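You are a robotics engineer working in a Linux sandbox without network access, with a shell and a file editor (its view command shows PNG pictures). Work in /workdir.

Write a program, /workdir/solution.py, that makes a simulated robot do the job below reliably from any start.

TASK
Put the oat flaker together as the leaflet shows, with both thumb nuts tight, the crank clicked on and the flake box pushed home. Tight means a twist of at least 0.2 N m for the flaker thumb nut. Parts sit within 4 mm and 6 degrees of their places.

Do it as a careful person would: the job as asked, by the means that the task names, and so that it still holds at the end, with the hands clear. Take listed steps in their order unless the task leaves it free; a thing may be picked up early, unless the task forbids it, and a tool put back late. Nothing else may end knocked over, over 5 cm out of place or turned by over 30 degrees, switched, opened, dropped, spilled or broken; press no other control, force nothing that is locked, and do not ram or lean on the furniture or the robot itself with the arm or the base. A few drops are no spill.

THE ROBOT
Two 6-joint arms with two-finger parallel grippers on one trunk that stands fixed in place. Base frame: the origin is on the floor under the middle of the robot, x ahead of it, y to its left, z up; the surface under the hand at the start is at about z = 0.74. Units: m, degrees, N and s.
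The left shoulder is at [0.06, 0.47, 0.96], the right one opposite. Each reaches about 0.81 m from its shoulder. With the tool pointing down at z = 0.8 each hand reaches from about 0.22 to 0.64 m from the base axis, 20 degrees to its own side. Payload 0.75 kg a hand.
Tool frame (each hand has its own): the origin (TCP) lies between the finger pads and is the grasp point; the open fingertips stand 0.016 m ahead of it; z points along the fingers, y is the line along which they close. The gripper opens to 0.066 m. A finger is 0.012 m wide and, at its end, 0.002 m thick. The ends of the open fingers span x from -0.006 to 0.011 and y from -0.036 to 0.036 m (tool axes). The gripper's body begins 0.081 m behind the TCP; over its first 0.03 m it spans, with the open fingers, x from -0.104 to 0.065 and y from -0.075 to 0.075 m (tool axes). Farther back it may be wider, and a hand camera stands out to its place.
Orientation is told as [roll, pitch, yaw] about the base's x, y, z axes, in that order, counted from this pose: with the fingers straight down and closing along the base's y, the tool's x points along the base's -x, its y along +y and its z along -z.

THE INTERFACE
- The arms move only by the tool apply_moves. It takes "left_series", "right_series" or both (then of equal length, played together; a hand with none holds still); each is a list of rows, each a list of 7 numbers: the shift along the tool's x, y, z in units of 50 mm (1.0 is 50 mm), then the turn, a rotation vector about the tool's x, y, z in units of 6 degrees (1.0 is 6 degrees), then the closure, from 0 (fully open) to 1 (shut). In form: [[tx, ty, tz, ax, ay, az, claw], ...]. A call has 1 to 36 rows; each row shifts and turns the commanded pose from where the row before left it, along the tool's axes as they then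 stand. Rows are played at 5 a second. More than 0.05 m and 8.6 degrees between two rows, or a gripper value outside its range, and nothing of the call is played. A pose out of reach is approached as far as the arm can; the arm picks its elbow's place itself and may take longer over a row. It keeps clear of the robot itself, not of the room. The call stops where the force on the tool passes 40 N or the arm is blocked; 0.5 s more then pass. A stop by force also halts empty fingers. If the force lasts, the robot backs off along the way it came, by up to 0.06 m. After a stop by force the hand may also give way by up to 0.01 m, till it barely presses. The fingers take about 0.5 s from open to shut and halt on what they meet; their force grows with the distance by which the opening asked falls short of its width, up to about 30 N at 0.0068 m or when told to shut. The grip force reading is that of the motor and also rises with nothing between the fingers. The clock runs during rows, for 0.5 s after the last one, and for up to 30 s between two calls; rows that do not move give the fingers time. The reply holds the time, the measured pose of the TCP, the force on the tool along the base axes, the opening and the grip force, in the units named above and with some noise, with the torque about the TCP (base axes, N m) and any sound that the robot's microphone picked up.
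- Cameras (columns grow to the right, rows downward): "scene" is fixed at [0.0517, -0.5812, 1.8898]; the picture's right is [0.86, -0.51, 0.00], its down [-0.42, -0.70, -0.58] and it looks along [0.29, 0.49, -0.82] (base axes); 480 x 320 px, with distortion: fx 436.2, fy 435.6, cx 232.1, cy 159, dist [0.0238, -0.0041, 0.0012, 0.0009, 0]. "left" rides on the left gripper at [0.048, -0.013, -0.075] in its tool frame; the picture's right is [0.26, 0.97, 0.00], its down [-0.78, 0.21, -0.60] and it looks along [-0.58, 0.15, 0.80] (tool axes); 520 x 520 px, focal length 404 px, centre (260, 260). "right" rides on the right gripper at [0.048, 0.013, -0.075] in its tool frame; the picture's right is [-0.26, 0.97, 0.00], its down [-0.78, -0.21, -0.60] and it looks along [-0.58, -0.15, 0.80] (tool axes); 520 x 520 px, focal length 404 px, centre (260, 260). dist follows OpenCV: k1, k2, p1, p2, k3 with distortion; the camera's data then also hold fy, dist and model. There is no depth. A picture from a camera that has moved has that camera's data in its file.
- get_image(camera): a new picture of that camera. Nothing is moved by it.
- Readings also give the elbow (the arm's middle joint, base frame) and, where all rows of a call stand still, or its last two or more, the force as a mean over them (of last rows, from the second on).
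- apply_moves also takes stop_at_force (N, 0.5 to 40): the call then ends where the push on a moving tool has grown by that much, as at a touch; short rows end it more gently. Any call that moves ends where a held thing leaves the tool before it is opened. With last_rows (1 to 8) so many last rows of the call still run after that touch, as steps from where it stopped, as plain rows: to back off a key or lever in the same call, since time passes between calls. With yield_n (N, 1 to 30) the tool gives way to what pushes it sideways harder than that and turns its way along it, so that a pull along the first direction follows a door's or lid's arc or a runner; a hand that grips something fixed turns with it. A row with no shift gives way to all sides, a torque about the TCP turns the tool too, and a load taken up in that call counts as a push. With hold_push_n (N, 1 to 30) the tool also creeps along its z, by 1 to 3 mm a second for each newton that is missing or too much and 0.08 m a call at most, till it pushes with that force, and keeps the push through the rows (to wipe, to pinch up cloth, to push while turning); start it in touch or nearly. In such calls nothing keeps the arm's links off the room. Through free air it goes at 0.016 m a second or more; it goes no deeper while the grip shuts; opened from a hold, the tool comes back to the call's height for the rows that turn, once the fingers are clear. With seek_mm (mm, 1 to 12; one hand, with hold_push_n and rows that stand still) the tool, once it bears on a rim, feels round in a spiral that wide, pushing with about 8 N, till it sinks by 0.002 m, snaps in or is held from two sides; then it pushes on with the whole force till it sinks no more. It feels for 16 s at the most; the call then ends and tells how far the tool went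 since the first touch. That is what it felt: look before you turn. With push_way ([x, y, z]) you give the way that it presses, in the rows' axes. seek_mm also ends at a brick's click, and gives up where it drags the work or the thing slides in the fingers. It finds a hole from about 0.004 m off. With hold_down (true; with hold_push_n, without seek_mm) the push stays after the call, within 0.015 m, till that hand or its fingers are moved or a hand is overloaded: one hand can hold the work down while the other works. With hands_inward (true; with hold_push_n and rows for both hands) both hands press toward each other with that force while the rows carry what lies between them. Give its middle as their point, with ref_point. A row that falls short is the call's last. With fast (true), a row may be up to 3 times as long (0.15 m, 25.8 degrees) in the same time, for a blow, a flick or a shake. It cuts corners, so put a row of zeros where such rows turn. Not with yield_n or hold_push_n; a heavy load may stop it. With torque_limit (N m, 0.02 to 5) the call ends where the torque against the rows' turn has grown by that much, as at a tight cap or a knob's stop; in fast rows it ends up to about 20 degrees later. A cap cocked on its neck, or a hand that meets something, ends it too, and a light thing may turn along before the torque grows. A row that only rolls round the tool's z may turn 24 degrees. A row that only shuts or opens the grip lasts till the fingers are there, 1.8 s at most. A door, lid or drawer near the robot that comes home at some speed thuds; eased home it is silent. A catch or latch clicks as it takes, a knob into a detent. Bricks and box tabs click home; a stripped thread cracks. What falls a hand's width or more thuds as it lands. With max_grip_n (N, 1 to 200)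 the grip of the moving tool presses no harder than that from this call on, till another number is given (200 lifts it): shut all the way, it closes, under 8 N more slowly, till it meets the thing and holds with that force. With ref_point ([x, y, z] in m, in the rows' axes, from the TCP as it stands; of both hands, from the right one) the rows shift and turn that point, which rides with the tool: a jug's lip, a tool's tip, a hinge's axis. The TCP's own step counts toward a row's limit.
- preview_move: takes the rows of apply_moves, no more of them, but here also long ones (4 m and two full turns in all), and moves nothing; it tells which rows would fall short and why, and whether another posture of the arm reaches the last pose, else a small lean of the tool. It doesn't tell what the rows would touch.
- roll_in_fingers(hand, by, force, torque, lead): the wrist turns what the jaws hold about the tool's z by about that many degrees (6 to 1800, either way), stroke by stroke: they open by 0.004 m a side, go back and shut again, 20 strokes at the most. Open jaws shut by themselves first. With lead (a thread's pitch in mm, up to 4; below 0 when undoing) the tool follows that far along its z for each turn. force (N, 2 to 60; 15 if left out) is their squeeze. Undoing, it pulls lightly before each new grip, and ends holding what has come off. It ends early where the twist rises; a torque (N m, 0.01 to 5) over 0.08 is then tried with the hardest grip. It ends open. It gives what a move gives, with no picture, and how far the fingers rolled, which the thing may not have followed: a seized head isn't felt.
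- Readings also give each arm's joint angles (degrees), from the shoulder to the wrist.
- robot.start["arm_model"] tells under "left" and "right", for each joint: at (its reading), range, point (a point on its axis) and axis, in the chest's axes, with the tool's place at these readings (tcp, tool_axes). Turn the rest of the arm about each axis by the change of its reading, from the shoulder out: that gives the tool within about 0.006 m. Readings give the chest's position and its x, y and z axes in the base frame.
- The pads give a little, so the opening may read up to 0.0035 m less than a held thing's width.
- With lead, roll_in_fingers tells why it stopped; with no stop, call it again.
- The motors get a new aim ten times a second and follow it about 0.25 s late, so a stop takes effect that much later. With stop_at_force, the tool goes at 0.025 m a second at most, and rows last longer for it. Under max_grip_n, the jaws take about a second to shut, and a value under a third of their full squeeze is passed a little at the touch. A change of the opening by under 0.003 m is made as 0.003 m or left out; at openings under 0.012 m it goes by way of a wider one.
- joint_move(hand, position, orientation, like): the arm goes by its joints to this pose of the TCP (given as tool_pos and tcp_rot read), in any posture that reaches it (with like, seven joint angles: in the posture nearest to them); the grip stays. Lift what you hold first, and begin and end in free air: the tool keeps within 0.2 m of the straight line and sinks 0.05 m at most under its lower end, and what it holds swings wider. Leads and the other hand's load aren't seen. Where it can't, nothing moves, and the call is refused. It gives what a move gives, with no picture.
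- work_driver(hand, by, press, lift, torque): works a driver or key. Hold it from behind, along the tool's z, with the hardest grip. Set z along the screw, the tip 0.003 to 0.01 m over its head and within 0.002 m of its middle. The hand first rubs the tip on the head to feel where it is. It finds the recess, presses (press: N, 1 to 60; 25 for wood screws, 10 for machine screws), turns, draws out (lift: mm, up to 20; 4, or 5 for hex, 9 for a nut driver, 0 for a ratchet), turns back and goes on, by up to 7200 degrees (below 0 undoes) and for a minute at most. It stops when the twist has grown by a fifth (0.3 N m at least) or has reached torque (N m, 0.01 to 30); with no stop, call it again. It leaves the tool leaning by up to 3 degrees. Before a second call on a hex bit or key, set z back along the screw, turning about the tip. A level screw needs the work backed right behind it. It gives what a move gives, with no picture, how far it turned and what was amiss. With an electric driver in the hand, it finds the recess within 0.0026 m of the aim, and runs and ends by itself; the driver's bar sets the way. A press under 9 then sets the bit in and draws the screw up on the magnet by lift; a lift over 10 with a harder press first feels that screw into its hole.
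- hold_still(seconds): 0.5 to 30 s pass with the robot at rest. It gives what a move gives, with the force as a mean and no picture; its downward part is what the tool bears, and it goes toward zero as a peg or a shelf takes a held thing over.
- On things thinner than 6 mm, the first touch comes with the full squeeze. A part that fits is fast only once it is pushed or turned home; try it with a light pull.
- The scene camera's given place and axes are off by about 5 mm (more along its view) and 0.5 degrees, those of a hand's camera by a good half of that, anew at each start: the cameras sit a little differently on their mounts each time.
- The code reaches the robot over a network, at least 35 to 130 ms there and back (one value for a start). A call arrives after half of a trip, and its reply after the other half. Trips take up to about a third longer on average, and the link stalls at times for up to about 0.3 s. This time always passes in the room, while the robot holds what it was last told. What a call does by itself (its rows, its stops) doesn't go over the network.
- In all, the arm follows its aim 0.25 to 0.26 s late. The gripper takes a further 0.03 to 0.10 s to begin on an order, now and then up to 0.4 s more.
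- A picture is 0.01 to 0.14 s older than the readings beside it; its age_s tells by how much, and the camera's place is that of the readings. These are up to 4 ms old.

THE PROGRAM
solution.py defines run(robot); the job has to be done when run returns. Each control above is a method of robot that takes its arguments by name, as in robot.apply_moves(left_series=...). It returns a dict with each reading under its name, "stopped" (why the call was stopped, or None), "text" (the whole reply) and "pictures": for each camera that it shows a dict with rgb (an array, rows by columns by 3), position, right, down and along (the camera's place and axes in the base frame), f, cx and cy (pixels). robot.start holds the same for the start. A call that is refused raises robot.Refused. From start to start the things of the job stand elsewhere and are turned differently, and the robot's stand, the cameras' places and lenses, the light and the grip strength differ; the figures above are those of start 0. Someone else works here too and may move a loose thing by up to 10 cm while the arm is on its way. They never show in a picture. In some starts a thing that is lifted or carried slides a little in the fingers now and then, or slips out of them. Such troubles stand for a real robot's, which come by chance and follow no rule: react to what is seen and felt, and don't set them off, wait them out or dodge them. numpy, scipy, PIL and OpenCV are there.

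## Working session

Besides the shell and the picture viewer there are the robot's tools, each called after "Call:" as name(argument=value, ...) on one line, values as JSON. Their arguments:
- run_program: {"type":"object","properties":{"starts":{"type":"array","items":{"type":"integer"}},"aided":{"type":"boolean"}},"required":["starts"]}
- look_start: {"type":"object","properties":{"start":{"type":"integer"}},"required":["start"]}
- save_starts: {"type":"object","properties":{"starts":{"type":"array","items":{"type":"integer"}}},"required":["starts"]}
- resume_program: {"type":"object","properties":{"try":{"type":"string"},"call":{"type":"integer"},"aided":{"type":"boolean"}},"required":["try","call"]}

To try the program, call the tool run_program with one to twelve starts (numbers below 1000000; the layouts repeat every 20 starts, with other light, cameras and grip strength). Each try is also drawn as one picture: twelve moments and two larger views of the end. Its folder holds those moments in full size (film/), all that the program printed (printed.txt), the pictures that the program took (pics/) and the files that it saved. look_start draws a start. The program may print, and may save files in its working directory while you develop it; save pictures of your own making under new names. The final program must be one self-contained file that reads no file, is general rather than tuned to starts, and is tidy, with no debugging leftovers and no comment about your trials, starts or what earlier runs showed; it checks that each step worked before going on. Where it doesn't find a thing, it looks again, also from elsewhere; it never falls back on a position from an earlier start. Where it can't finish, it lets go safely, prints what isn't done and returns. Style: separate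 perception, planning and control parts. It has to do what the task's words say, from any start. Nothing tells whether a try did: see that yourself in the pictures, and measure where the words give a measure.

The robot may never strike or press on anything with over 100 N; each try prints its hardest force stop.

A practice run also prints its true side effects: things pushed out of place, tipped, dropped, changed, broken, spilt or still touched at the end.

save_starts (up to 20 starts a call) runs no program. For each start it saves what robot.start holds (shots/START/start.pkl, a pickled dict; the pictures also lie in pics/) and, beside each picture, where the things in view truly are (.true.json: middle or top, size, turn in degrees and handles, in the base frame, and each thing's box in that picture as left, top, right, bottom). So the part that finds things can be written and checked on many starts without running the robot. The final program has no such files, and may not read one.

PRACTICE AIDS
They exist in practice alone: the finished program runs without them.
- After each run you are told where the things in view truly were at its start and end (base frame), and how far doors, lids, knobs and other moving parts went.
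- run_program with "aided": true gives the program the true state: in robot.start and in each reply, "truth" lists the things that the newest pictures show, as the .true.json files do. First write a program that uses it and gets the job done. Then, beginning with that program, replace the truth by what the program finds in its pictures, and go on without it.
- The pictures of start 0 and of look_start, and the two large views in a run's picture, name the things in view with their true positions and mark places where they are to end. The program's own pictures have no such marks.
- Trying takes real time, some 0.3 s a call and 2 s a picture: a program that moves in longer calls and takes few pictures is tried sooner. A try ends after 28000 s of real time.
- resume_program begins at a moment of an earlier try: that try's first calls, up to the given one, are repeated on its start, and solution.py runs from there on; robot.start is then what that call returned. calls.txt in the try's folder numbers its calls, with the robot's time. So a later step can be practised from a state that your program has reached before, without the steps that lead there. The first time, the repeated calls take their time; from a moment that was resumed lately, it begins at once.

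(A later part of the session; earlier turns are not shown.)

```bash
cd /workdir && cat src/0_header.py src/a_geometry.py src/b_shapes.py src/c_parts.py
```

```text
"""Puts the oat flaker together with two soft arms, guided by the hand cameras.

The parts are found by matching their shapes to the pictures. The same matching calibrates
the arms, measures how a part lies in the fingers and checks that it sits in its place.
"""

import copy
import itertools
from collections import namedtuple
from functools import cache, cached_property

import cv2
import numpy as np
from numpy.lib.stride_tricks import sliding_window_view
from scipy.optimize import least_squares
from scipy.spatial import ConvexHull
from scipy.spatial.transform import Rotation

# ======================================================================================
# Geometry
# ======================================================================================

MM = 0.001
EX, EY, EZ = np.eye(3)
TOOL_DOWN = np.diag([-1.0, 1.0, -1.0])


def unit(v):
    return np.asarray(v, float) / np.linalg.norm(v)


def turn(vector):
    """Rotation matrix of a rotation vector (radians)."""
    return cv2.Rodrigues(np.asarray(vector, float))[0]


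def turn_vector(matrix):
    return Rotation.from_matrix(matrix[:3, :3]).as_rotvec()


def about(axis, degrees):
    return turn(np.asarray(axis) * np.radians(degrees))


def pose(rotation=None, position=(0, 0, 0)):
    result = np.eye(4)
    if rotation is not None:
        result[:3, :3] = rotation
    result[:3, 3] = position
    return result


def inverse(a):
    return pose(a[:3, :3].T, -a[:3, :3].T @ a[:3, 3])


def carry(a, points):
    """Points given in the frame of pose a, told in a's parent frame."""
    return np.asarray(points, float) @ a[:3, :3].T + a[:3, 3]


def shifted(a, shift):
    return pose(a[:3, :3], a[:3, 3] + shift)


def nudged(a, step):
    """Pose a, shifted by step[:3] and turned about its own origin by step[3:] (parent's axes)."""
    return pose(turn(step[3:]) @ a[:3, :3], a[:3, 3] + step[:3])


def difference(a, b):
    """The step that nudges b to a."""
    return np.r_[a[:3, 3] - b[:3, 3], turn_vector(a[:3, :3] @ b[:3, :3].T)]


def flat_pose(x, y, z, yaw=0.0):
    return pose(about(EZ, yaw), (x, y, z))


def heading(v):
    return np.degrees(np.arctan2(v[1], v[0]))


def wrapped(angle, period=360.0):
    return (angle + period / 2) % period - period / 2


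def angle_between(a, b):
    return np.degrees(np.arccos(np.clip(unit(a) @ unit(b), -1, 1)))


def spread(shift_mm, turn_degrees):
    """Six standard deviations of a pose."""
    return np.r_[np.broadcast_to(shift_mm, 3) * MM, np.radians(np.broadcast_to(turn_degrees, 3))]


def leaning(yaw, tilt):
    """The tool's axes when tipped forward from pointing down and then turned about the vertical."""
    return about(EZ, yaw) @ about(EY, -tilt) @ TOOL_DOWN


def lever(arm):
    """Maps a small step of a body at one point to its step at a point that lies this far off."""
    result = np.eye(6)
    result[:3, 3:] = np.cross(arm, np.eye(3))
    return result


def firmness(deviations, axes=np.eye(3), pivot=(0, 0, 0)):
    """Inverse covariance of a pose, from six standard deviations along given axes at a point off its origin."""
    scaled = np.kron(np.eye(2), axes[:3, :3].T) @ lever(pivot) / deviations[:, None]
    return scaled.T @ scaled
# ======================================================================================
# Shapes: every thing is a union of convex solids, given in mm
# ======================================================================================

BACKGROUND, WOOD, WALNUT, GREEN, BRASS, BLACK, STEEL, HOLE, FINGER = range(9)


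def cuboid(x, y, z):
    return np.array(list(itertools.product(x, y, z)), float)


def slab(outline_xz, y):
    return np.array([(x, side, z) for x, z in outline_xz for side in y], float)


def lathe(axis, centre, profile, facets=24):
    """Round solid along a base axis; the profile lists (place along the axis, radius)."""
    angles = np.arange(facets) * 2 * np.pi / facets
    ring = np.c_[np.cos(angles), np.sin(angles)] * (1 + (np.pi / facets) ** 2 / 3)
    return np.vstack([np.insert(centre + radius * ring, axis, along, axis=1) for along, radius in profile])


def funnel_walls(low, high, wall):
    """The four walls of a rectangular duct between two levels (half x, half y, z)."""
    walls = []
    for axis, sign in itertools.product((0, 1), (-1, 1)):
        corners = []
        for (half_x, half_y, z), inset, end in itertools.product((low, high), (0, wall), (-1, 1)):
            signs = (sign, end) if axis == 0 else (end, sign)
            corners.append((signs[0] * (half_x - inset), signs[1] * (half_y - inset), z))
        walls.append(np.array(corners))
    return walls


def ball_around(points):
    middle = (points.min(0) + points.max(0)) / 2
    return middle, np.linalg.norm(points - middle, axis=1).max()


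class Shape:
    """Faces and edges of a list of (material, corner points) solids."""

    def __init__(self, solids, name=""):
        planes, materials, starts, edges, corners = [], [], [], [], []
        for material, points in solids:
            hull = ConvexHull(points * MM)
            alike = np.abs(hull.equations[:, None] - hull.equations[None]).max(2) < 1e-6
            firsts, face_of = np.unique(alike.argmax(1), return_inverse=True)
            for facet, neighbours in enumerate(hull.neighbors):
                for corner, other in enumerate(neighbours):
                    if other > facet and face_of[other] != face_of[facet]:
                        ends = np.delete(hull.simplices[facet], corner) + len(corners)
                        edges.append([*ends, face_of[facet] + len(planes), face_of[other] + len(planes)])
            starts.append(len(planes))
            planes.extend(hull.equations[firsts])
            materials.extend([material] * len(firsts))
            corners.extend(hull.points)
        self.planes, self.materials = np.array(planes), np.array(materials)
        self.edges, self.corners = np.array(edges), np.array(corners)
        self.solids = list(zip(starts, starts[1:] + [len(planes)]))
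        self.recipe, self.name = solids, name
        self.balls = [ball_around(points * MM) for _, points in solids]
        self.middle, self.radius = ball_around(self.corners)

    @cached_property
    def skin(self):
        """Points some millimetres apart along all edges."""
        points = np.vstack([np.linspace(a, b, 2 + int(np.linalg.norm(a - b) / 0.006))
                            for a, b in self.corners[self.edges[:, :2]]])
        return points[np.unique(np.round(points / 0.003), axis=0, return_index=True)[1]]

    def distance(self, points):
        """How far the nearest of the points stays outside, at the least."""
        points = points[np.linalg.norm(points - self.middle, axis=1) < self.radius + 0.03]
        heights = self.planes[:, :3] @ points.T + self.planes[:, 3:]
        return min(heights[first:last].max(0).min(initial=0.03) for first, last in self.solids)

    def cast(self, eye, rays):
        """Distance to the first face that each unit ray from the eye meets, and that face."""
        distance, face = np.full(len(rays), np.inf), np.zeros(len(rays), int)
        heights = self.planes[:, :3] @ eye + self.planes[:, 3]
        for (first, last), (middle, radius) in zip(self.solids, self.balls):
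            to_middle = middle - eye
            near = np.flatnonzero((rays @ to_middle) ** 2 > to_middle @ to_middle - radius ** 2)
            if not len(near):
                continue
            slopes = rays[near] @ self.planes[first:last, :3].T + 1e-12
            reach = -heights[first:last] / slopes
            entries = np.where(slopes < 0, reach, -np.inf)
            entry = entries.max(1)
            hit = (entry < np.where(slopes > 0, reach, np.inf).min(1)) & (entry > 0) & (entry < distance[near])
            distance[near[hit]] = entry[hit]
            face[near[hit]] = first + entries[hit].argmax(1)
        return distance, face

    def edge_samples(self, eye, spacing):
        """Edges (two corner numbers each) and places on them, a given view angle apart, that may show."""
        a, b, left, right = self.edges.T
        facing = self.planes[:, :3] @ eye + self.planes[:, 3] > 0
        sharp = (self.planes[left, :3] * self.planes[right, :3]).sum(1) < 0.9
        shows = (facing[left] != facing[right]) | (facing[left] & sharp)
        rays = self.corners - eye
        rays /= np.linalg.norm(rays, axis=1)[:, None]
        lengths = np.linalg.norm(rays[a] - rays[b], axis=1) * shows
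        ends = np.cumsum(lengths)
        places = np.arange(spacing / 2, ends[-1], spacing)
        edge = np.searchsorted(ends, places)
        return a[edge], b[edge], (ends[edge] - places) / lengths[edge]


def joined(bodies, name=""):
    """One shape made of several (shape, pose) bodies."""
    return Shape([(material, carry(place, points * MM) / MM)
                  for shape, place in bodies for material, points in shape.recipe], name)


def clearance(shape, place, bodies):
    """The least distance from a shape to other (shape, pose) bodies, up to 3 cm."""
    least = 0.03
    for other, where in bodies:
        between = inverse(where) @ place
        if np.linalg.norm(carry(between, shape.middle) - other.middle) < shape.radius + other.radius + least:
            least = min(least, other.distance(carry(between, shape.skin)),
                        shape.distance(carry(inverse(between), other.skin)))
    return least
def frame_solids():
    base = np.vstack([cuboid((-66, 66), (-80, 80), (1, 10.8)), cuboid((-64.8, 64.8), (-78.8, 78.8), (0, 12))])
    solids = [(GREEN, base), (WOOD, cuboid((44.3, 50), (-28, 28), (12, 68)))]
    middle_tooth = [(-11.2, 86), (-11.2, 97), (-9.7, 98.5), (9.7, 98.5), (11.2, 97), (11.2, 86)]
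    ledge = [(20, 86), (20, 97), (21.5, 98.5), (50, 98.5), (50, 86)]
    for side in (-1, 1):
        y = (28 * side, 46.1 * side)
        solids += [(WOOD, cuboid((-50, 50), y, (12, 86))), (WOOD, slab(middle_tooth, y)),
                   (STEEL, lathe(2, (-39 * side, 37 * side), [(123.2, 3), (154.5, 3)], 16))]
        for end in (-1, 1):
            solids += [(WOOD, slab([(end * x, z) for x, z in ledge], y)),
                       (WOOD, cuboid((23 * end, 50 * end), y, (98.5, 123.2)))]
    return solids


def roller_solids(axle_end):
    return [(STEEL, lathe(1, (0, 0), [(-25.1, 15), (25.1, 15)])),
            (STEEL, lathe(1, (0, 0), [(-axle_end, 3), (1 - axle_end, 4), (45, 4), (46, 3)], 16))]


def block_solids():
    solids = [(WALNUT, np.vstack([cuboid((-20.8, 20.8), (-9, 9), (4,)), cuboid((-22.3, 22.3), (-9, 9), (5.5, 28.5))]))]
    for side in (-1, 1):
        flange = [cuboid((-27.9, 27.9), (inner * side, 12.6 * side), z) for inner, z in ((11, (13.4,)), (9.5, (15, 28.5)))]
        solids += [(WALNUT, np.vstack(flange)), (WALNUT, cuboid((11.8 * side, 19.4 * side), (-9, 9), (0, 4)))]
    return solids


def cover_solids():
    solids = [(WOOD, cuboid((-50, 50), (-46, 46), (0, 7.9))), (HOLE, lathe(2, (0, 0), [(7, 12.9), (7.92, 12.9)]))]
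    solids += [(STEEL, wall) for wall in funnel_walls((20.2, 23.2, 7.9), (20.2, 23.2, 22), 3)]
    return solids + [(HOLE, lathe(2, (-39 * side, 37 * side), [(7, 3.7), (7.92, 3.7)], 16)) for side in (-1, 1)]


def nut_solids():
    return [(BLACK, lathe(2, (0, 0), [(0, 9), (15, 9)])), (BLACK, lathe(2, (0, 0), [(15, 13.2), (26, 13.2)])),
            (HOLE, lathe(2, (0, 0), [(25, 3.1), (26.02, 3.1)], 16))]


def hopper_solids():
    levels = [(14.9, 17.5, 0), (14.9, 17.5, 20.6), (44, 29, 58.3), (44, 29, 72)]
    return [(STEEL, wall) for low, high in zip(levels, levels[1:]) for wall in funnel_walls(low, high, 2.1)]


def crank_solids():
    return [(BRASS, lathe(1, (0, 0), [(0, 11), (-26, 11)])), (HOLE, lathe(1, (0, 0), [(0.02, 5.2), (-1, 5.2)], 16)),
            (BRASS, cuboid((-61.6, 0), (-19.2, -24.7), (-6.2, 6.2))),
            (WALNUT, lathe(1, (-55, 0), [(-24.5, 7.9), (-28, 10.6), (-70.3, 10.6), (-74, 7.9)]))]


def box_solids():
    solids = [(WOOD, wall) for wall in funnel_walls((48.7, 26.7, 0), (48.7, 26.7, 45), 3.7)]
    return solids + [(WOOD, cuboid((-45, 45), (-23, 23), (0, 3))), (WALNUT, cuboid((-54.3, -48.7), (-27, 27), (0, 52))),
                     (WALNUT, lathe(0, (0, 27.7), [(-54.3, 5.7), (-71.5, 8.7)]))]


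FULL_GAP = 0.066
PINCH = np.array([2.7, 0, 8]) * MM


def finger_solids(gap):
    """Both fingers in the tool frame: a blade and a heel each."""
    blade = np.vstack([cuboid((-1.64, 8.28), (0.08, 1.88), (15.8,)), cuboid((-24.84, 21.53), (6.48, 30.7), (-50,))])
    heel = np.vstack([cuboid((-25, 22), (6.5, 30), (-50, -81)), cuboid((-31, 29), (8, 30), (-60, -72))])
    return [(FINGER, (points + (0, gap / MM / 2, 0)) * (1, side, 1)) for points in (blade, heel) for side in (-1, 1)]


def hand_solids(gap):
    """The fingers with their rail, the housing and the camera."""
    return finger_solids(gap) + [(FINGER, cuboid((-31, 31), (-75, 75), (-81, -200))),
                                 (FINGER, cuboid((-104, 0), (-35, 35), (-81, -160))),
                                 (FINGER, cuboid((30, 65), (-35, 35), (-68, -115)))]


# ======================================================================================
# The parts: how each can be held and where the leaflet puts it
# ======================================================================================

Grip = namedtuple("Grip", "tool width cost")
Kind = namedtuple("Kind", "shape side twins grips rivals", defaults=[()])
Step = namedtuple("Step", "kind seat way entry clear")


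def grips(point, depth, width, yaws, tilts, spins=(0,), best_tilt=0):
    """Tool poses in a part's frame that pinch a point of it (mm), so far ahead of the TCP."""
    found = []
    for yaw, tilt, spin in itertools.product(yaws, tilts, spins):
        rotation = about(EY, spin) @ leaning(yaw, tilt)
        found.append(Grip(pose(rotation, (point - rotation @ (2.7, 0, depth)) * MM), width * MM, abs(tilt - best_tilt)))
    return found


def turns(axis, step):
    return [pose(about(axis, angle)) for angle in range(0, 360, step)]


SAME, REVERSED = turns(EZ, 180)
TILTS = range(-45, 46, 5)
ROLLER_GRIPS = grips((0, 0, 0), 8, 30, (90, -90), range(-10, 11, 5), range(-30, 31, 5))
FRAME = Shape(frame_solids(), "frame")
TRUNK = Shape([(BLACK, cuboid((100, 178), (-700, 700), (700, 825)))], "trunk"), SAME
SHORT_SHAPE, LONG_SHAPE = Shape(roller_solids(46), "short roller"), Shape(roller_solids(76), "long roller")

SHORT_ROLLER = Kind(SHORT_SHAPE, "right", [a @ b for a in turns(EY, 5) for b in (SAME, REVERSED)], ROLLER_GRIPS,
                    [(LONG_SHAPE, SAME), (LONG_SHAPE, REVERSED)])
LONG_ROLLER = Kind(LONG_SHAPE, "right", turns(EY, 5), ROLLER_GRIPS, [(SHORT_SHAPE, SAME), (LONG_SHAPE, REVERSED)])
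BLOCK = Kind(Shape(block_solids(), "bearing block"), "left", (SAME, REVERSED),
             grips((0, 0, 22.5), 7, 25.2, (0, 180), TILTS))
COVER = Kind(Shape(cover_solids(), "cover"), "left", (SAME, REVERSED),
             grips((0, 0, 17), 10, 46.4, (0, 180), TILTS) + grips((0, 0, 17), 10, 40.4, (90, -90), TILTS))
NUT = Kind(Shape(nut_solids(), "thumb nut"), "right", turns(EZ, 15),
           grips((0, 0, 20.5), 8, 26, range(0, 360, 15), range(0, 31, 5)))
HOPPER = Kind(Shape(hopper_solids(), "hopper"), "left", (SAME, REVERSED), grips((0, 0, 65), 7, 58, (0, 180), TILTS))
CRANK = Kind(Shape(crank_solids(), "crank"), "right", turns(EY, 10),
             grips((-55, -42, 0), 10, 21.2, (90,), range(20, 51, 5), best_tilt=35))
BOX = Kind(Shape(box_solids(), "flake box"), "left", (SAME,),
           grips((-36, 0, 33), 2, 53.4, (0,), range(25, 61, 5), best_tilt=40))


def lies(kind, floor):
    """The poses in which a part can stand upright on a floor, leaving out those that look alike."""
    upright = [twin for twin in kind.twins if twin[2, 2] > 0.9999]
    height = floor - kind.shape.corners[:, 2].min()
    return [flat_pose(0, 0, height, yaw) for yaw in np.arange(6, 360 / len(upright), 12)]


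def seat(x, y, z):
    return pose(None, np.array([x, y, z]) * MM)


# Seat in the frame, way in, and the distances from the seat at which a part enters its fit and is clear of all.
LEAFLET = [
    Step(SHORT_ROLLER, seat(15.6, 0, 91.5), -EZ, 11 * MM, 45 * MM),
    Step(LONG_ROLLER, seat(-15.6, 0, 91.5), -EZ, 11 * MM, 45 * MM),
    Step(BLOCK, seat(0, -37, 96), -EZ, 24 * MM, 38 * MM),
    Step(BLOCK, seat(0, 37, 96), -EZ, 24 * MM, 38 * MM),
    Step(COVER, seat(0, 0, 124.5), -EZ, 30.5 * MM, 45 * MM),
    Step(NUT, seat(-39, 37, 132.5), -EZ, 22.5 * MM, 38 * MM),
    Step(NUT, seat(39, -37, 132.5), -EZ, 22.5 * MM, 38 * MM),
    Step(HOPPER, seat(0, 0, 132.5), -EZ, 14 * MM, 35 * MM),
    Step(CRANK, seat(-15.6, -54, 91.5), EY, 22 * MM, 40 * MM),
    Step(BOX, seat(-4.4, 0, 12), EX, 95 * MM, 125 * MM),
]
```

```bash
cd /workdir && cat src/d_chain.py src/e_perception.py
```

```text
# ======================================================================================
# Kinematics
# ======================================================================================

class Chain:
    """An arm of waist, shoulder, elbow and a roll-pitch-roll wrist. Angles are in radians."""

    MOVING = [0, 1, 3, 4, 5, 6]
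    AXES = (EZ, EY, EY, EX, EY, EX)
    TOOL_AXES = np.array([-EZ, EY, EX]).T

    def __init__(self, model, chest):
        self.offsets = np.zeros(6)
        self.shoulder, elbow, wrist, tcp = np.array([*model["point"][1::2], model["tcp"]]) + chest
        self.lengths = np.linalg.norm([elbow - self.shoulder, wrist - elbow, tcp - wrist], axis=1)
        axes = Rotation.from_matrix(np.transpose(model["tool_axes"])).as_matrix()
        outward = unit((wrist - self.shoulder) * (1, 1, 0))
        upper, lower = (np.arctan2(-link[2], link @ outward) for link in (elbow - self.shoulder, wrist - elbow))
        joints = self.with_wrist(np.radians(heading(outward)), upper, lower - upper, axes, np.sign(model["at"][5]))
        self.signs = np.sign((self.jacobian(joints, tcp)[3:].T * np.array(model["axis"])[self.MOVING]).sum(1))
        self.modelled = joints
        self.zero = joints - self.signs * np.radians(model["at"])[self.MOVING]
        self.low, self.high = np.sort([self.from_readings(ends) for ends in np.transpose(model["range"])], axis=0)

    def corrected(self, errors):
        """The same arm with six joint offsets and a shift of its base."""
        chain = copy.copy(self)
        chain.offsets, chain.shoulder = errors[:6], self.shoulder + errors[6:]
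        return chain

    def from_readings(self, degrees):
        return self.zero + self.signs * np.radians(degrees)[self.MOVING]

    def to_readings(self, joints):
        return np.insert(np.degrees((joints - self.zero) * self.signs), 2, 0.0).tolist()

    def links(self, joints):
        """The frame that follows each joint, and last the tool's."""
        rotation, position, frames = np.eye(3), self.shoulder, []
        upper_arm, forearm, hand = self.lengths
        for axis, angle, length in zip(self.AXES, joints + self.offsets, (0, upper_arm, forearm, 0, 0, hand)):
            rotation = rotation @ turn(axis * angle)
            frames.append(pose(rotation, position))
            position = position + rotation[:, 0] * length
        return frames + [pose(rotation @ self.TOOL_AXES, position)]

    def tool(self, joints):
        return self.links(joints)[-1]

    def jacobian(self, joints, point):
        frames = np.array(self.links(joints)[:6])
        axes = np.einsum("nij,nj->ni", frames[:, :3, :3], self.AXES)
        return np.c_[np.cross(axes, point - frames[:, :3, 3]), axes].T

    def solve(self, tool, bend=1):
        """Joints for a tool pose, with the wrist bent down (1) or up (-1); None if out of reach."""
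        upper_arm, forearm, hand = self.lengths
        x, y, z = tool[:3, 3] - hand * tool[:3, 2] - self.shoulder
        cosine = (x * x + y * y + z * z - upper_arm ** 2 - forearm ** 2) / (2 * upper_arm * forearm)
        if abs(cosine) >= 1:
            return None
        waist, elbow = np.arctan2(y, x), np.arccos(cosine)
        shoulder = np.arctan2(-z, np.hypot(x, y)) - np.arctan2(forearm * np.sin(elbow), upper_arm + forearm * cosine)
        return self.with_wrist(waist, shoulder, elbow, tool, bend) - self.offsets

    def with_wrist(self, waist, shoulder, elbow, tool, bend):
        wrist = (turn(EZ * waist) @ turn(EY * (shoulder + elbow))).T @ tool[:3, :3] @ self.TOOL_AXES.T
        return np.array([waist, shoulder, elbow, np.arctan2(bend * wrist[1, 0], -bend * wrist[2, 0]),
                         bend * np.arccos(np.clip(wrist[0, 0], -1, 1)),
                         np.arctan2(bend * wrist[0, 1], bend * wrist[0, 2])])

    def drawn_in(self, tool, elbow=22):
        """The pose, moved level toward the shoulder as far as it takes to keep the elbow bent by so many degrees."""
        upper_arm, forearm, hand = self.lengths
        x, y, z = tool[:3, 3] - hand * tool[:3, 2] - self.shoulder
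        room = upper_arm ** 2 + forearm ** 2 + 2 * upper_arm * forearm * np.cos(np.radians(elbow)) - z * z
        return shifted(tool, np.array([x, y, 0]) * min(0.0, np.sqrt(max(room, 0.01)) / np.hypot(x, y) - 1))

    def polished(self, joints, tool):
        """Coarsely read joints, made to agree with a finely read tool pose."""
        weights = 1 / spread(0.1, 0.03)
        motion = self.jacobian(joints, tool[:3, 3]) * weights[:, None]
        miss = difference(tool, self.tool(joints)) * weights
        return joints + np.linalg.solve(motion.T @ motion + np.eye(6) / np.radians(1) ** 2, motion.T @ miss)

    def margin(self, joints):
        """Degrees left before a joint's stop, a straight elbow or a straight wrist."""
        if joints is None:
            return -np.inf
        room = np.degrees(np.minimum(joints - self.low, self.high - joints)).min()
        return min(room, (np.degrees(joints[2]) - 20) / 2, np.degrees(abs(joints[4])) - 10)


# ======================================================================================
# Perception
# ======================================================================================

# Material, share of a picture, and mean and spread of its tones, counted from the fingers' black.
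PALETTE = [
    (BACKGROUND, 8, (-0.07, 0.22, 1.40), (0.020, 0.035, 0.35)),
    (BACKGROUND, 8, (0.01, 0.26, 1.40), (0.016, 0.030, 0.35)),
    (BACKGROUND, 1, (0.00, 0.25, 1.00), (0.200, 0.300, 0.80)),
    (WOOD, 3, (0.06, 0.46, 1.05), (0.024, 0.065, 0.45)),
    (WALNUT, 2, (0.19, 0.23, 0.55), (0.035, 0.055, 0.40)),
    (GREEN, 3, (-0.23, 0.16, 0.43), (0.070, 0.040, 0.35)),
    (BRASS, 2, (-0.20, 1.10, 0.90), (0.080, 0.200, 0.35)),
    (BLACK, 2, (0.01, -0.02, 0.15), (0.025, 0.055, 0.28)),
    (STEEL, 2, (0.02, 0.12, 0.90), (0.020, 0.090, 0.35)),
]
TELLING = (WOOD, WALNUT, GREEN, BRASS, BLACK)
DIRECTIONS = 8
SEARCH_BORDER = 90
SHAPE_ERROR = 0.25 * MM

Outline = namedtuple("Outline", "points pixels normals weights sides")
Sighting = namedtuple("Sighting", "place firmness quality support")


def tones(rgb):
    """Redness (which shadows leave alone), yellowness and brightness."""
    red, green, blue = np.moveaxis(np.log(cv2.GaussianBlur(rgb.astype(np.float32), (0, 0), 1) + 8), -1, 0)
    return np.dstack([red - 1.47 * green + 0.47 * blue, 1.15 * green - blue, green])


def sample(image, pixels, how=cv2.INTER_LINEAR):
    return cv2.remap(image, pixels.astype(np.float32), None, how)


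class Picture:
    """A hand camera's picture, prepared for matching shapes to it."""

    def __init__(self, shot, camera, black, fingers=None):
        self.camera, self.fingers = camera, [fingers] if fingers else []
        self.shot, self.rgb, self.black = shot, shot["rgb"], black
        self.focal, self.centre = shot["f"], np.array([shot["cx"], shot["cy"]]) - 0.5
        self.size = np.array(self.rgb.shape[1::-1])
        self.hidden = self.silhouette(self.fingers)
        self.clear = 1.0 - cv2.dilate(self.hidden, np.ones((9, 9))).astype(np.float32)
        red, green, blue = np.moveaxis(cv2.GaussianBlur(self.rgb.astype(np.float32), (0, 0), 0.7), -1, 0)
        channels = np.dstack([(red + green + blue) / 3, 2 * (red - green), 1.5 * (green - blue)])
        self.slopes = cv2.Sobel(channels, -1, 1, 0) / 8, cv2.Sobel(channels, -1, 0, 1) / 8
        self.level = channels[..., 0] + 12

    @cached_property
    def likeness(self):
        """For each material, how likely each pixel is to show it."""
        colours = tones(self.rgb) - np.float32(self.black)
        odds = np.zeros((FINGER + 1, *self.level.shape), np.float32)
        for material, share, mean, deviation in PALETTE:
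            scaled = (colours - np.float32(mean)) / np.float32(deviation)
            odds[material] += share / np.prod(deviation) * (1 + np.einsum("ijk,ijk->ij", scaled, scaled) / 5) ** -4
        return odds / odds.sum(0)

    @cached_property
    def evidence(self):
        """Half-size maps for searching: edges by direction, then materials; zero where nothing shows."""
        maps = []
        for angle in np.arange(DIRECTIONS) * np.pi / DIRECTIONS:
            slope = cv2.addWeighted(self.slopes[0], np.cos(angle), self.slopes[1], np.sin(angle), 0)
            maps.append(np.sqrt(np.einsum("ijk,ijk->ij", slope, slope)) / self.level)
        edges = np.maximum(0, maps - 2 * np.roll(maps, DIRECTIONS // 2, axis=0)) ** 2
        maps = [cv2.dilate(edge / (edge + 0.04 ** 2), np.ones((4, 4))) - 0.3 for edge in edges]
        maps += list(self.likeness - 0.4)
        return np.pad([cv2.pyrDown(one * self.clear) for one in maps], [(0, 0)] + [(SEARCH_BORDER,) * 2] * 2)

    def pixels(self, points):
        local = carry(inverse(self.camera), points)
        return local[..., :2] / np.maximum(local[..., 2:], 0.003) * self.focal + self.centre

    def on_level(self, pixels, height):
        """The points at a given height that show at these pixels."""
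        rays = np.insert((pixels - self.centre) / self.focal, 2, 1, axis=-1) @ self.camera[:3, :3].T
        return self.camera[:3, 3] + rays * (height - self.camera[2, 3]) / np.minimum(rays[..., 2:], -1e-3)

    def silhouette(self, bodies):
        mask = np.zeros(self.rgb.shape[:2], np.uint8)
        for shape, place in bodies:
            for _, points in shape.recipe:
                points = carry(place, points * MM)
                if carry(inverse(self.camera), points)[:, 2].min() > 0.003:
                    cv2.fillConvexPoly(mask, cv2.convexHull(np.round(self.pixels(points)).astype(np.int32)), 1)
        return mask

    def outline(self, shape, place, others=(), spacing=4):
        """Points on those edges of a shape that should show, and the materials on both sides of each."""
        eye = self.camera[:3, 3]
        a, b, share = shape.edge_samples(carry(inverse(place), eye), spacing / self.focal)
        points = shape.corners[a] * share[:, None] + shape.corners[b] * (1 - share[:, None])
        rays = carry(place, points) - eye
        ranges = np.linalg.norm(rays, axis=1)
        across = np.cross(rays, (shape.corners[a] - shape.corners[b]) @ place[:3, :3].T)
        across /= np.linalg.norm(across, axis=1)[:, None]
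        rays = np.vstack([rays / ranges[:, None] + across * side / self.focal for side in (-0.7, 0.7, 0)])
        depths, materials, facings = np.full(len(rays), 9.0), np.zeros(len(rays), int), np.zeros_like(rays)
        for body, where in [(shape, place), *others]:
            distance, face = body.cast(carry(inverse(where), eye), rays @ where[:3, :3])
            nearer = distance < depths
            depths[nearer], materials[nearer] = distance[nearer], body.materials[face[nearer]]
            facings[nearer] = body.planes[face[nearer], :3] @ where[:3, :3].T
        depths, materials, facings = depths.reshape(3, -1), materials.reshape(3, -1), facings.reshape(3, -1, 3)
        weights = np.select([materials[0] != materials[1], (facings[0] * facings[1]).sum(1) < 0.9,
                             np.abs(depths[0] - depths[1]) > 0.004], [1.0, 0.6, 0.3], 0.0)
        normals = across @ self.camera[:3, :2]
        normals /= np.linalg.norm(normals, axis=1)[:, None]
        shows = (weights > 0) & (depths[2] > ranges - 0.3 * MM)
        return Outline(points[shows], self.pixels(carry(place, points[shows])), normals[shows], weights[shows],
                       materials[:2, shows].T)

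    def usable(self, outline):
        """The part of an outline that lies in the picture and off the fingers' own edges."""
        inside = ((outline.pixels > 5) & (outline.pixels < self.size - 6)).all(1)
        column, row = np.round(outline.pixels[inside]).astype(int).T
        rim = cv2.morphologyEx(self.hidden, cv2.MORPH_GRADIENT, np.ones((7, 7)))
        return Outline(*(field[inside][rim[row, column] == 0] for field in outline))

    def crossings(self, outline, reach):
        """Offsets (pixels) along each normal of an outline, and how much each looks like that edge."""
        steps = np.arange(-reach - 2.5, reach + 2.51, 0.5)
        normals = outline.normals[:, None].astype(np.float32)
        tangents = normals[..., ::-1] * np.float32((1, -1))
        lines = outline.pixels[:, None] + normals * steps[:, None]
        right, down = (sum(sample(slope, lines + tangents * aside, cv2.INTER_CUBIC) for aside in (-1.5, 0, 1.5)) / 3
                       for slope in self.slopes)
        across, along = (np.linalg.norm(right * way[..., :1] + down * way[..., 1:], axis=2)
                         for way in (normals, tangents))
        before, middle, after = across[:, 4:-6], across[:, 5:-5], across[:, 6:-4]
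        contrast = (np.maximum(0, across - 2 * along) / (sample(self.level, lines) + 1))[:, 5:-5] ** 2
        strength = (middle > before) * (middle >= after) * contrast / (contrast + 0.025 ** 2)
        plain = ~np.isin(outline.sides, (STEEL, HOLE, FINGER)).any(1)
        for material in np.intersect1d(outline.sides, TELLING):
            likeness = sample(self.likeness[material], lines)
            for side, seen in enumerate((likeness[:, :-10], likeness[:, 10:])):
                here, there = outline.sides[:, side] == material, outline.sides[:, 1 - side] == material
                strength[here] *= np.minimum(1, 0.25 + 1.5 * seen[here])
                strength[there & ~here & plain] *= np.minimum(1, 1.75 - 1.5 * seen[there & ~here & plain])
        return steps[5:-5] + np.clip((before - after) / (4 * (before + after - 2 * middle) - 1e-9), -1, 1), strength

    def sensitivity(self, points, normals, place):
        """How far points of a shape move along their normals (pixels) as its pose is nudged."""
        arms = points @ place[:3, :3].T
        local = carry(inverse(self.camera), arms + place[:3, 3])
        pull = np.c_[normals, -(normals * local[:, :2]).sum(1) / local[:, 2]] * self.focal / local[:, 2:]
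        pull = pull @ self.camera[:3, :3].T
        return np.c_[pull, np.cross(arms, pull)]

    def slide(self, shape, place, prior, others, reach):
        """Slides a shape's outline over the picture; gives the best score and the pose that goes with it."""
        outline = self.outline(shape, place, others, 6)
        radius = int(min(reach, SEARCH_BORDER - 2) / 2)
        direction = np.round(np.arctan2(*outline.normals.T[::-1]) / np.pi * DIRECTIONS).astype(int) % DIRECTIONS
        probes = [(direction, outline.pixels, outline.weights)]
        border = outline.sides[:, 0] != outline.sides[:, 1]
        for materials, way in zip(outline.sides.T, (-4, 4)):
            weights = np.isin(materials, TELLING) * 0.5 + (materials == STEEL) * 0.3
            probes += [(DIRECTIONS + materials, outline.pixels + way * outline.normals, weights * outline.weights),
                       (DIRECTIONS + materials, outline.pixels - way * outline.normals, -weights * border)]
        channels, pixels, weights = (np.concatenate(field) for field in zip(*probes))
        windows = sliding_window_view(self.evidence, (2 * radius + 1,) * 2, axis=(1, 2))
        corners = np.round(pixels / 2).astype(int) + SEARCH_BORDER - radius
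        used = (weights != 0) & ((corners >= 0) & (corners < windows.shape[2:0:-1])).all(1)
        if not used.any():
            return 0.0, place
        scores = np.tensordot(np.float32(weights[used]), windows[channels[used], corners[used, 1], corners[used, 0]], 1)
        row, column = np.unravel_index(scores.argmax(), scores.shape)
        motion = self.sensitivity(np.tile(outline.points.mean(0), (2, 1)), np.eye(2), place)[:, :3]
        shift = np.linalg.solve(motion.T @ motion + prior[:3, :3] / 100, motion.T @ [column - radius, row - radius] * 2)
        return scores.max(), shifted(place, shift)

    def fit(self, shape, place, guess, prior, others=(), widths=(4, 2.5, 1.5, 1), creases=True):
        """Draws a shape from a pose onto the picture's edges; the prior ties it to the guess."""
        for width in widths:
            outline = self.usable(self.outline(shape, place, [*others, *self.fingers]))
            if not creases:
                outline = Outline(*(field[outline.weights == 1] for field in outline))
            if len(outline.points) < 10:
                return Sighting(place, np.zeros((6, 6)), 0.0, 0.0)
            ranges = np.linalg.norm(carry(place, outline.points) - self.camera[:3, 3], axis=1)
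            slack = np.hypot(width, SHAPE_ERROR * self.focal / np.maximum(ranges, 0.04))
            offsets, strengths = self.crossings(outline, np.ceil(3 * slack.max()))
            for _ in range(5):
                moved = ((self.pixels(carry(place, outline.points)) - outline.pixels) * outline.normals).sum(1)
                gaps = offsets - moved[:, None]
                matches = strengths * np.exp(-0.5 * (gaps / slack[:, None]) ** 2)
                total = matches.sum(1) + 1e-9
                motion = self.sensitivity(outline.points, outline.normals, place)
                weighted = motion.T * outline.weights * total / (total + 0.15) / (2 * slack) ** 2
                pull = weighted @ ((matches * gaps).sum(1) / total) + prior @ difference(guess, place)
                place = nudged(place, np.linalg.solve(weighted @ motion + prior, pull))
        support = matches.max(1) @ outline.weights ** 2
        return Sighting(place, weighted @ motion, support / (outline.weights ** 2).sum(), support)

    def track(self, shape, guess, prior, others=()):
        """The best match of a shape near where it is thought to be."""
        doubt = np.sqrt(np.linalg.eigvalsh(np.linalg.inv(prior)[:3, :3]).max())
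        reach = 2.5 * doubt * self.focal / np.linalg.norm(carry(guess, shape.middle) - self.camera[:3, 3])
        _, slid = self.slide(shape, guess, prior, others, reach)
        return max(self.fit(shape, guess, guess, prior, others, (2.5, 1.5, 1)),
                   self.fit(shape, slid, guess, prior, others, (5, 3.5, 2.5, 1.5, 1)), key=merit)

    def patches(self, shape, height, allowed, count=3):
        """Points at the given height where the picture has most of a shape's colours."""
        materials = np.setdiff1d(shape.materials, [HOLE, STEEL] if np.isin(shape.materials, TELLING).any() else [])
        weight = (self.likeness[materials].sum(0) * self.clear)[::4, ::4]
        grid = np.dstack(np.meshgrid(np.arange(0, self.size[0], 4), np.arange(0, self.size[1], 4)))
        points = self.on_level(grid, height)
        radius = shape.radius * self.focal / np.linalg.norm(self.on_level(self.centre, height) - self.camera[:3, 3])
        weight = cv2.GaussianBlur(weight, (0, 0), radius / 10) * allowed(points)
        found = []
        while len(found) < count and weight.max() > 0.04:
            found.append(points[np.unravel_index(weight.argmax(), weight.shape)])
            weight[np.linalg.norm(points - found[-1], axis=2) < 0.8 * shape.radius] = 0
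        return found

    def search(self, shape, lies, prior, allowed, others=()):
        """Matches of a shape that lies in one of the given ways at an unknown spot, the best first."""
        found = []
        for spot in self.patches(shape, carry(lies[0], shape.middle)[2], allowed):
            reach = 0.8 * shape.radius * self.focal / np.linalg.norm(spot - self.camera[:3, 3])
            guesses = [shifted(lie, (spot - carry(lie, shape.middle)) * (1, 1, 0)) for lie in lies]
            found += sorted((self.slide(shape, guess, prior, others, reach) for guess in guesses),
                            key=lambda match: -match[0])[:3]
        best = [place for score, place in sorted(found, key=lambda match: -match[0])[:5] if score > 0]
        return sorted((self.fit(shape, place, place, prior, others, (6, 4, 2.5, 1.5, 1)) for place in best),
                      key=merit, reverse=True)

    def showing(self, shape, place, others=()):
        """How many edge points of a shape this picture should show."""
        return self.usable(self.outline(shape, place, [*others, *self.fingers])).weights.sum()

    def convinces(self, kind, sighting, prior, others=()):
        """Whether a match is good, shows most of the part and beats the parts that look like it."""
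        if sighting.quality < 0.45 or sighting.support < 0.35 * (self.outline(kind.shape, sighting.place).weights ** 2).sum():
            return False
        rivals = [self.fit(shape, sighting.place @ flip, sighting.place @ flip, prior, others, (1.5, 1))
                  for shape, flip in kind.rivals]
        return all(merit(sighting) > merit(rival) + 1.5 for rival in rivals)


def merit(sighting):
    """Edge points that were found, less a share of those that were looked for."""
    return sighting.support * (1 - 0.3 / max(sighting.quality, 0.01))


def camera_pose(shot):
    axes = Rotation.from_matrix(np.transpose([shot["right"], shot["down"], shot["along"]])).as_matrix()
    return pose(axes, shot["position"])


class Eye:
    """A hand camera: where it sits on the tool and how it renders black."""

    def __init__(self, shot, read_tool):
        self.given_mount = self.mount = inverse(read_tool) @ camera_pose(shot)
        self.black = None
        self.black = np.median(tones(shot["rgb"])[self.picture(shot, np.eye(4), FULL_GAP).hidden > 0], axis=0)

    def read_tool(self, shot):
        return camera_pose(shot) @ inverse(self.given_mount)

    def picture(self, shot, tool, gap):
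        return Picture(shot, tool @ self.mount, self.black, (Shape(finger_solids(gap)), tool))

    def find_mount(self, shots, gap):
        """Finds the camera's true place on the tool from the fingers' edges in some pictures."""
        blades = Shape([(BLACK, points) for _, points in finger_solids(gap)[:2]])
        prior, errors = firmness(spread(3, 0.25)), []
        for shot in shots:
            picture = Picture(shot, self.given_mount, self.black)
            _, slid = picture.slide(blades, np.eye(4), prior, (), 40)
            found = picture.fit(blades, slid, np.eye(4), prior, widths=(10, 7, 5, 3, 2, 1.5, 1, 1), creases=False)
            errors.append(difference(found.place, np.eye(4)))
        print('mount', np.round(np.median(errors, 0) / spread(1, 1), 2), np.round(np.std(errors, 0) / spread(1, 1), 2))  #DBG
        self.mount = inverse(nudged(np.eye(4), np.median(errors, axis=0))) @ self.given_mount


Reading = namedtuple("Reading", "arm joints camera sighting stand")
ARM_ERRORS = np.r_[np.radians((0.7, 1, 1, 3, 3, 3)), 0.01, 0.003, 0.002]


def calibrate(arms, readings, table_height):
    """The arms' true kinematics and the frame's pose at each of its stands, from sightings of the frame."""
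    stands = {reading.stand: reading.sighting.place for reading in readings}
    weights = []
    for reading in readings:
        steadiness = firmness(spread(0.7, 0.15), pivot=reading.camera[:3, 3] - reading.sighting.place[:3, 3])
        doubt = np.linalg.inv(reading.sighting.firmness + firmness(spread(100, 20))) + np.linalg.inv(steadiness)
        weights.append(np.linalg.inv(np.linalg.cholesky(doubt)))

    def unpack(values):
        places = {stand: flat_pose(x, y, values[18], np.degrees(yaw))
                  for stand, (x, y, yaw) in zip(stands, values[19:].reshape(-1, 3))}
        return {arm: arm.read.corrected(errors) for arm, errors in zip(arms, values[:18].reshape(2, 9))}, places

    def misses(values):
        chains, places = unpack(values)
        result = [values[:18] / np.tile(ARM_ERRORS, 2), [(values[18] - table_height) / 0.002]]
        for (arm, joints, camera, sighting, stand), weight in zip(readings, weights):
            seen = chains[arm].tool(joints) @ arm.eye.mount @ inverse(camera) @ sighting.place
            result.append(weight @ difference(seen, places[stand]))
        return np.concatenate(result)

    first = [(*place[:2, 3], np.radians(heading(place[:, 0]))) for place in stands.values()]
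    solution = least_squares(misses, np.r_[np.zeros(18), table_height, np.ravel(first)], loss="soft_l1", f_scale=2)
    if len(readings) == 15: print('calib', np.round(solution.x[:18] / np.tile(np.r_[[np.radians(1)] * 6, [MM] * 3], 2), 1), np.round(solution.x[18:] * 1000), np.round(np.linalg.norm(solution.fun[19:].reshape(-1, 6), axis=1), 1))  #DBG
    return unpack(solution.x)


class TableMap:
    """Which cells of the table top are bare, by their colour in pictures from known places."""

    CELL, CORNER, CELLS = 0.004, np.array([0.1, -0.7]), (175, 350)

    def __init__(self, pictures, frame_shape, frame):
        cells = np.moveaxis(np.indices(self.CELLS), 0, -1) * self.CELL + self.CORNER
        points = np.insert(cells, 2, frame[2, 3], axis=2)
        colours, seen = [], []
        for picture in pictures:
            pixels = picture.pixels(points)
            behind_frame = cv2.dilate(picture.silhouette([(frame_shape, frame)]), np.ones((9, 9)))
            colours.append(sample(cv2.GaussianBlur(tones(picture.rgb), (0, 0), 1.5), pixels) - picture.black)
            seen.append(sample(picture.clear * (1 - behind_frame), pixels) > 0.99)
        colours, seen = np.array(colours), np.array(seen)
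        around = (np.abs(carry(inverse(frame), points)[..., :2]) < (0.11, 0.1)).all(2)
        alike = (np.abs(colours - np.median(colours[seen & around], axis=0)) < (0.045, 0.15, 1.3)).all(3)
        self.bare = cv2.medianBlur(np.uint8(2 * (alike & seen).sum(0) > seen.sum(0)), 5) > 0

    def is_bare(self, points):
        cells = np.clip(np.round((points[:, :2] - self.CORNER) / self.CELL).astype(int), 0, np.array(self.CELLS) - 1)
        return self.bare[tuple(cells.T)]
```

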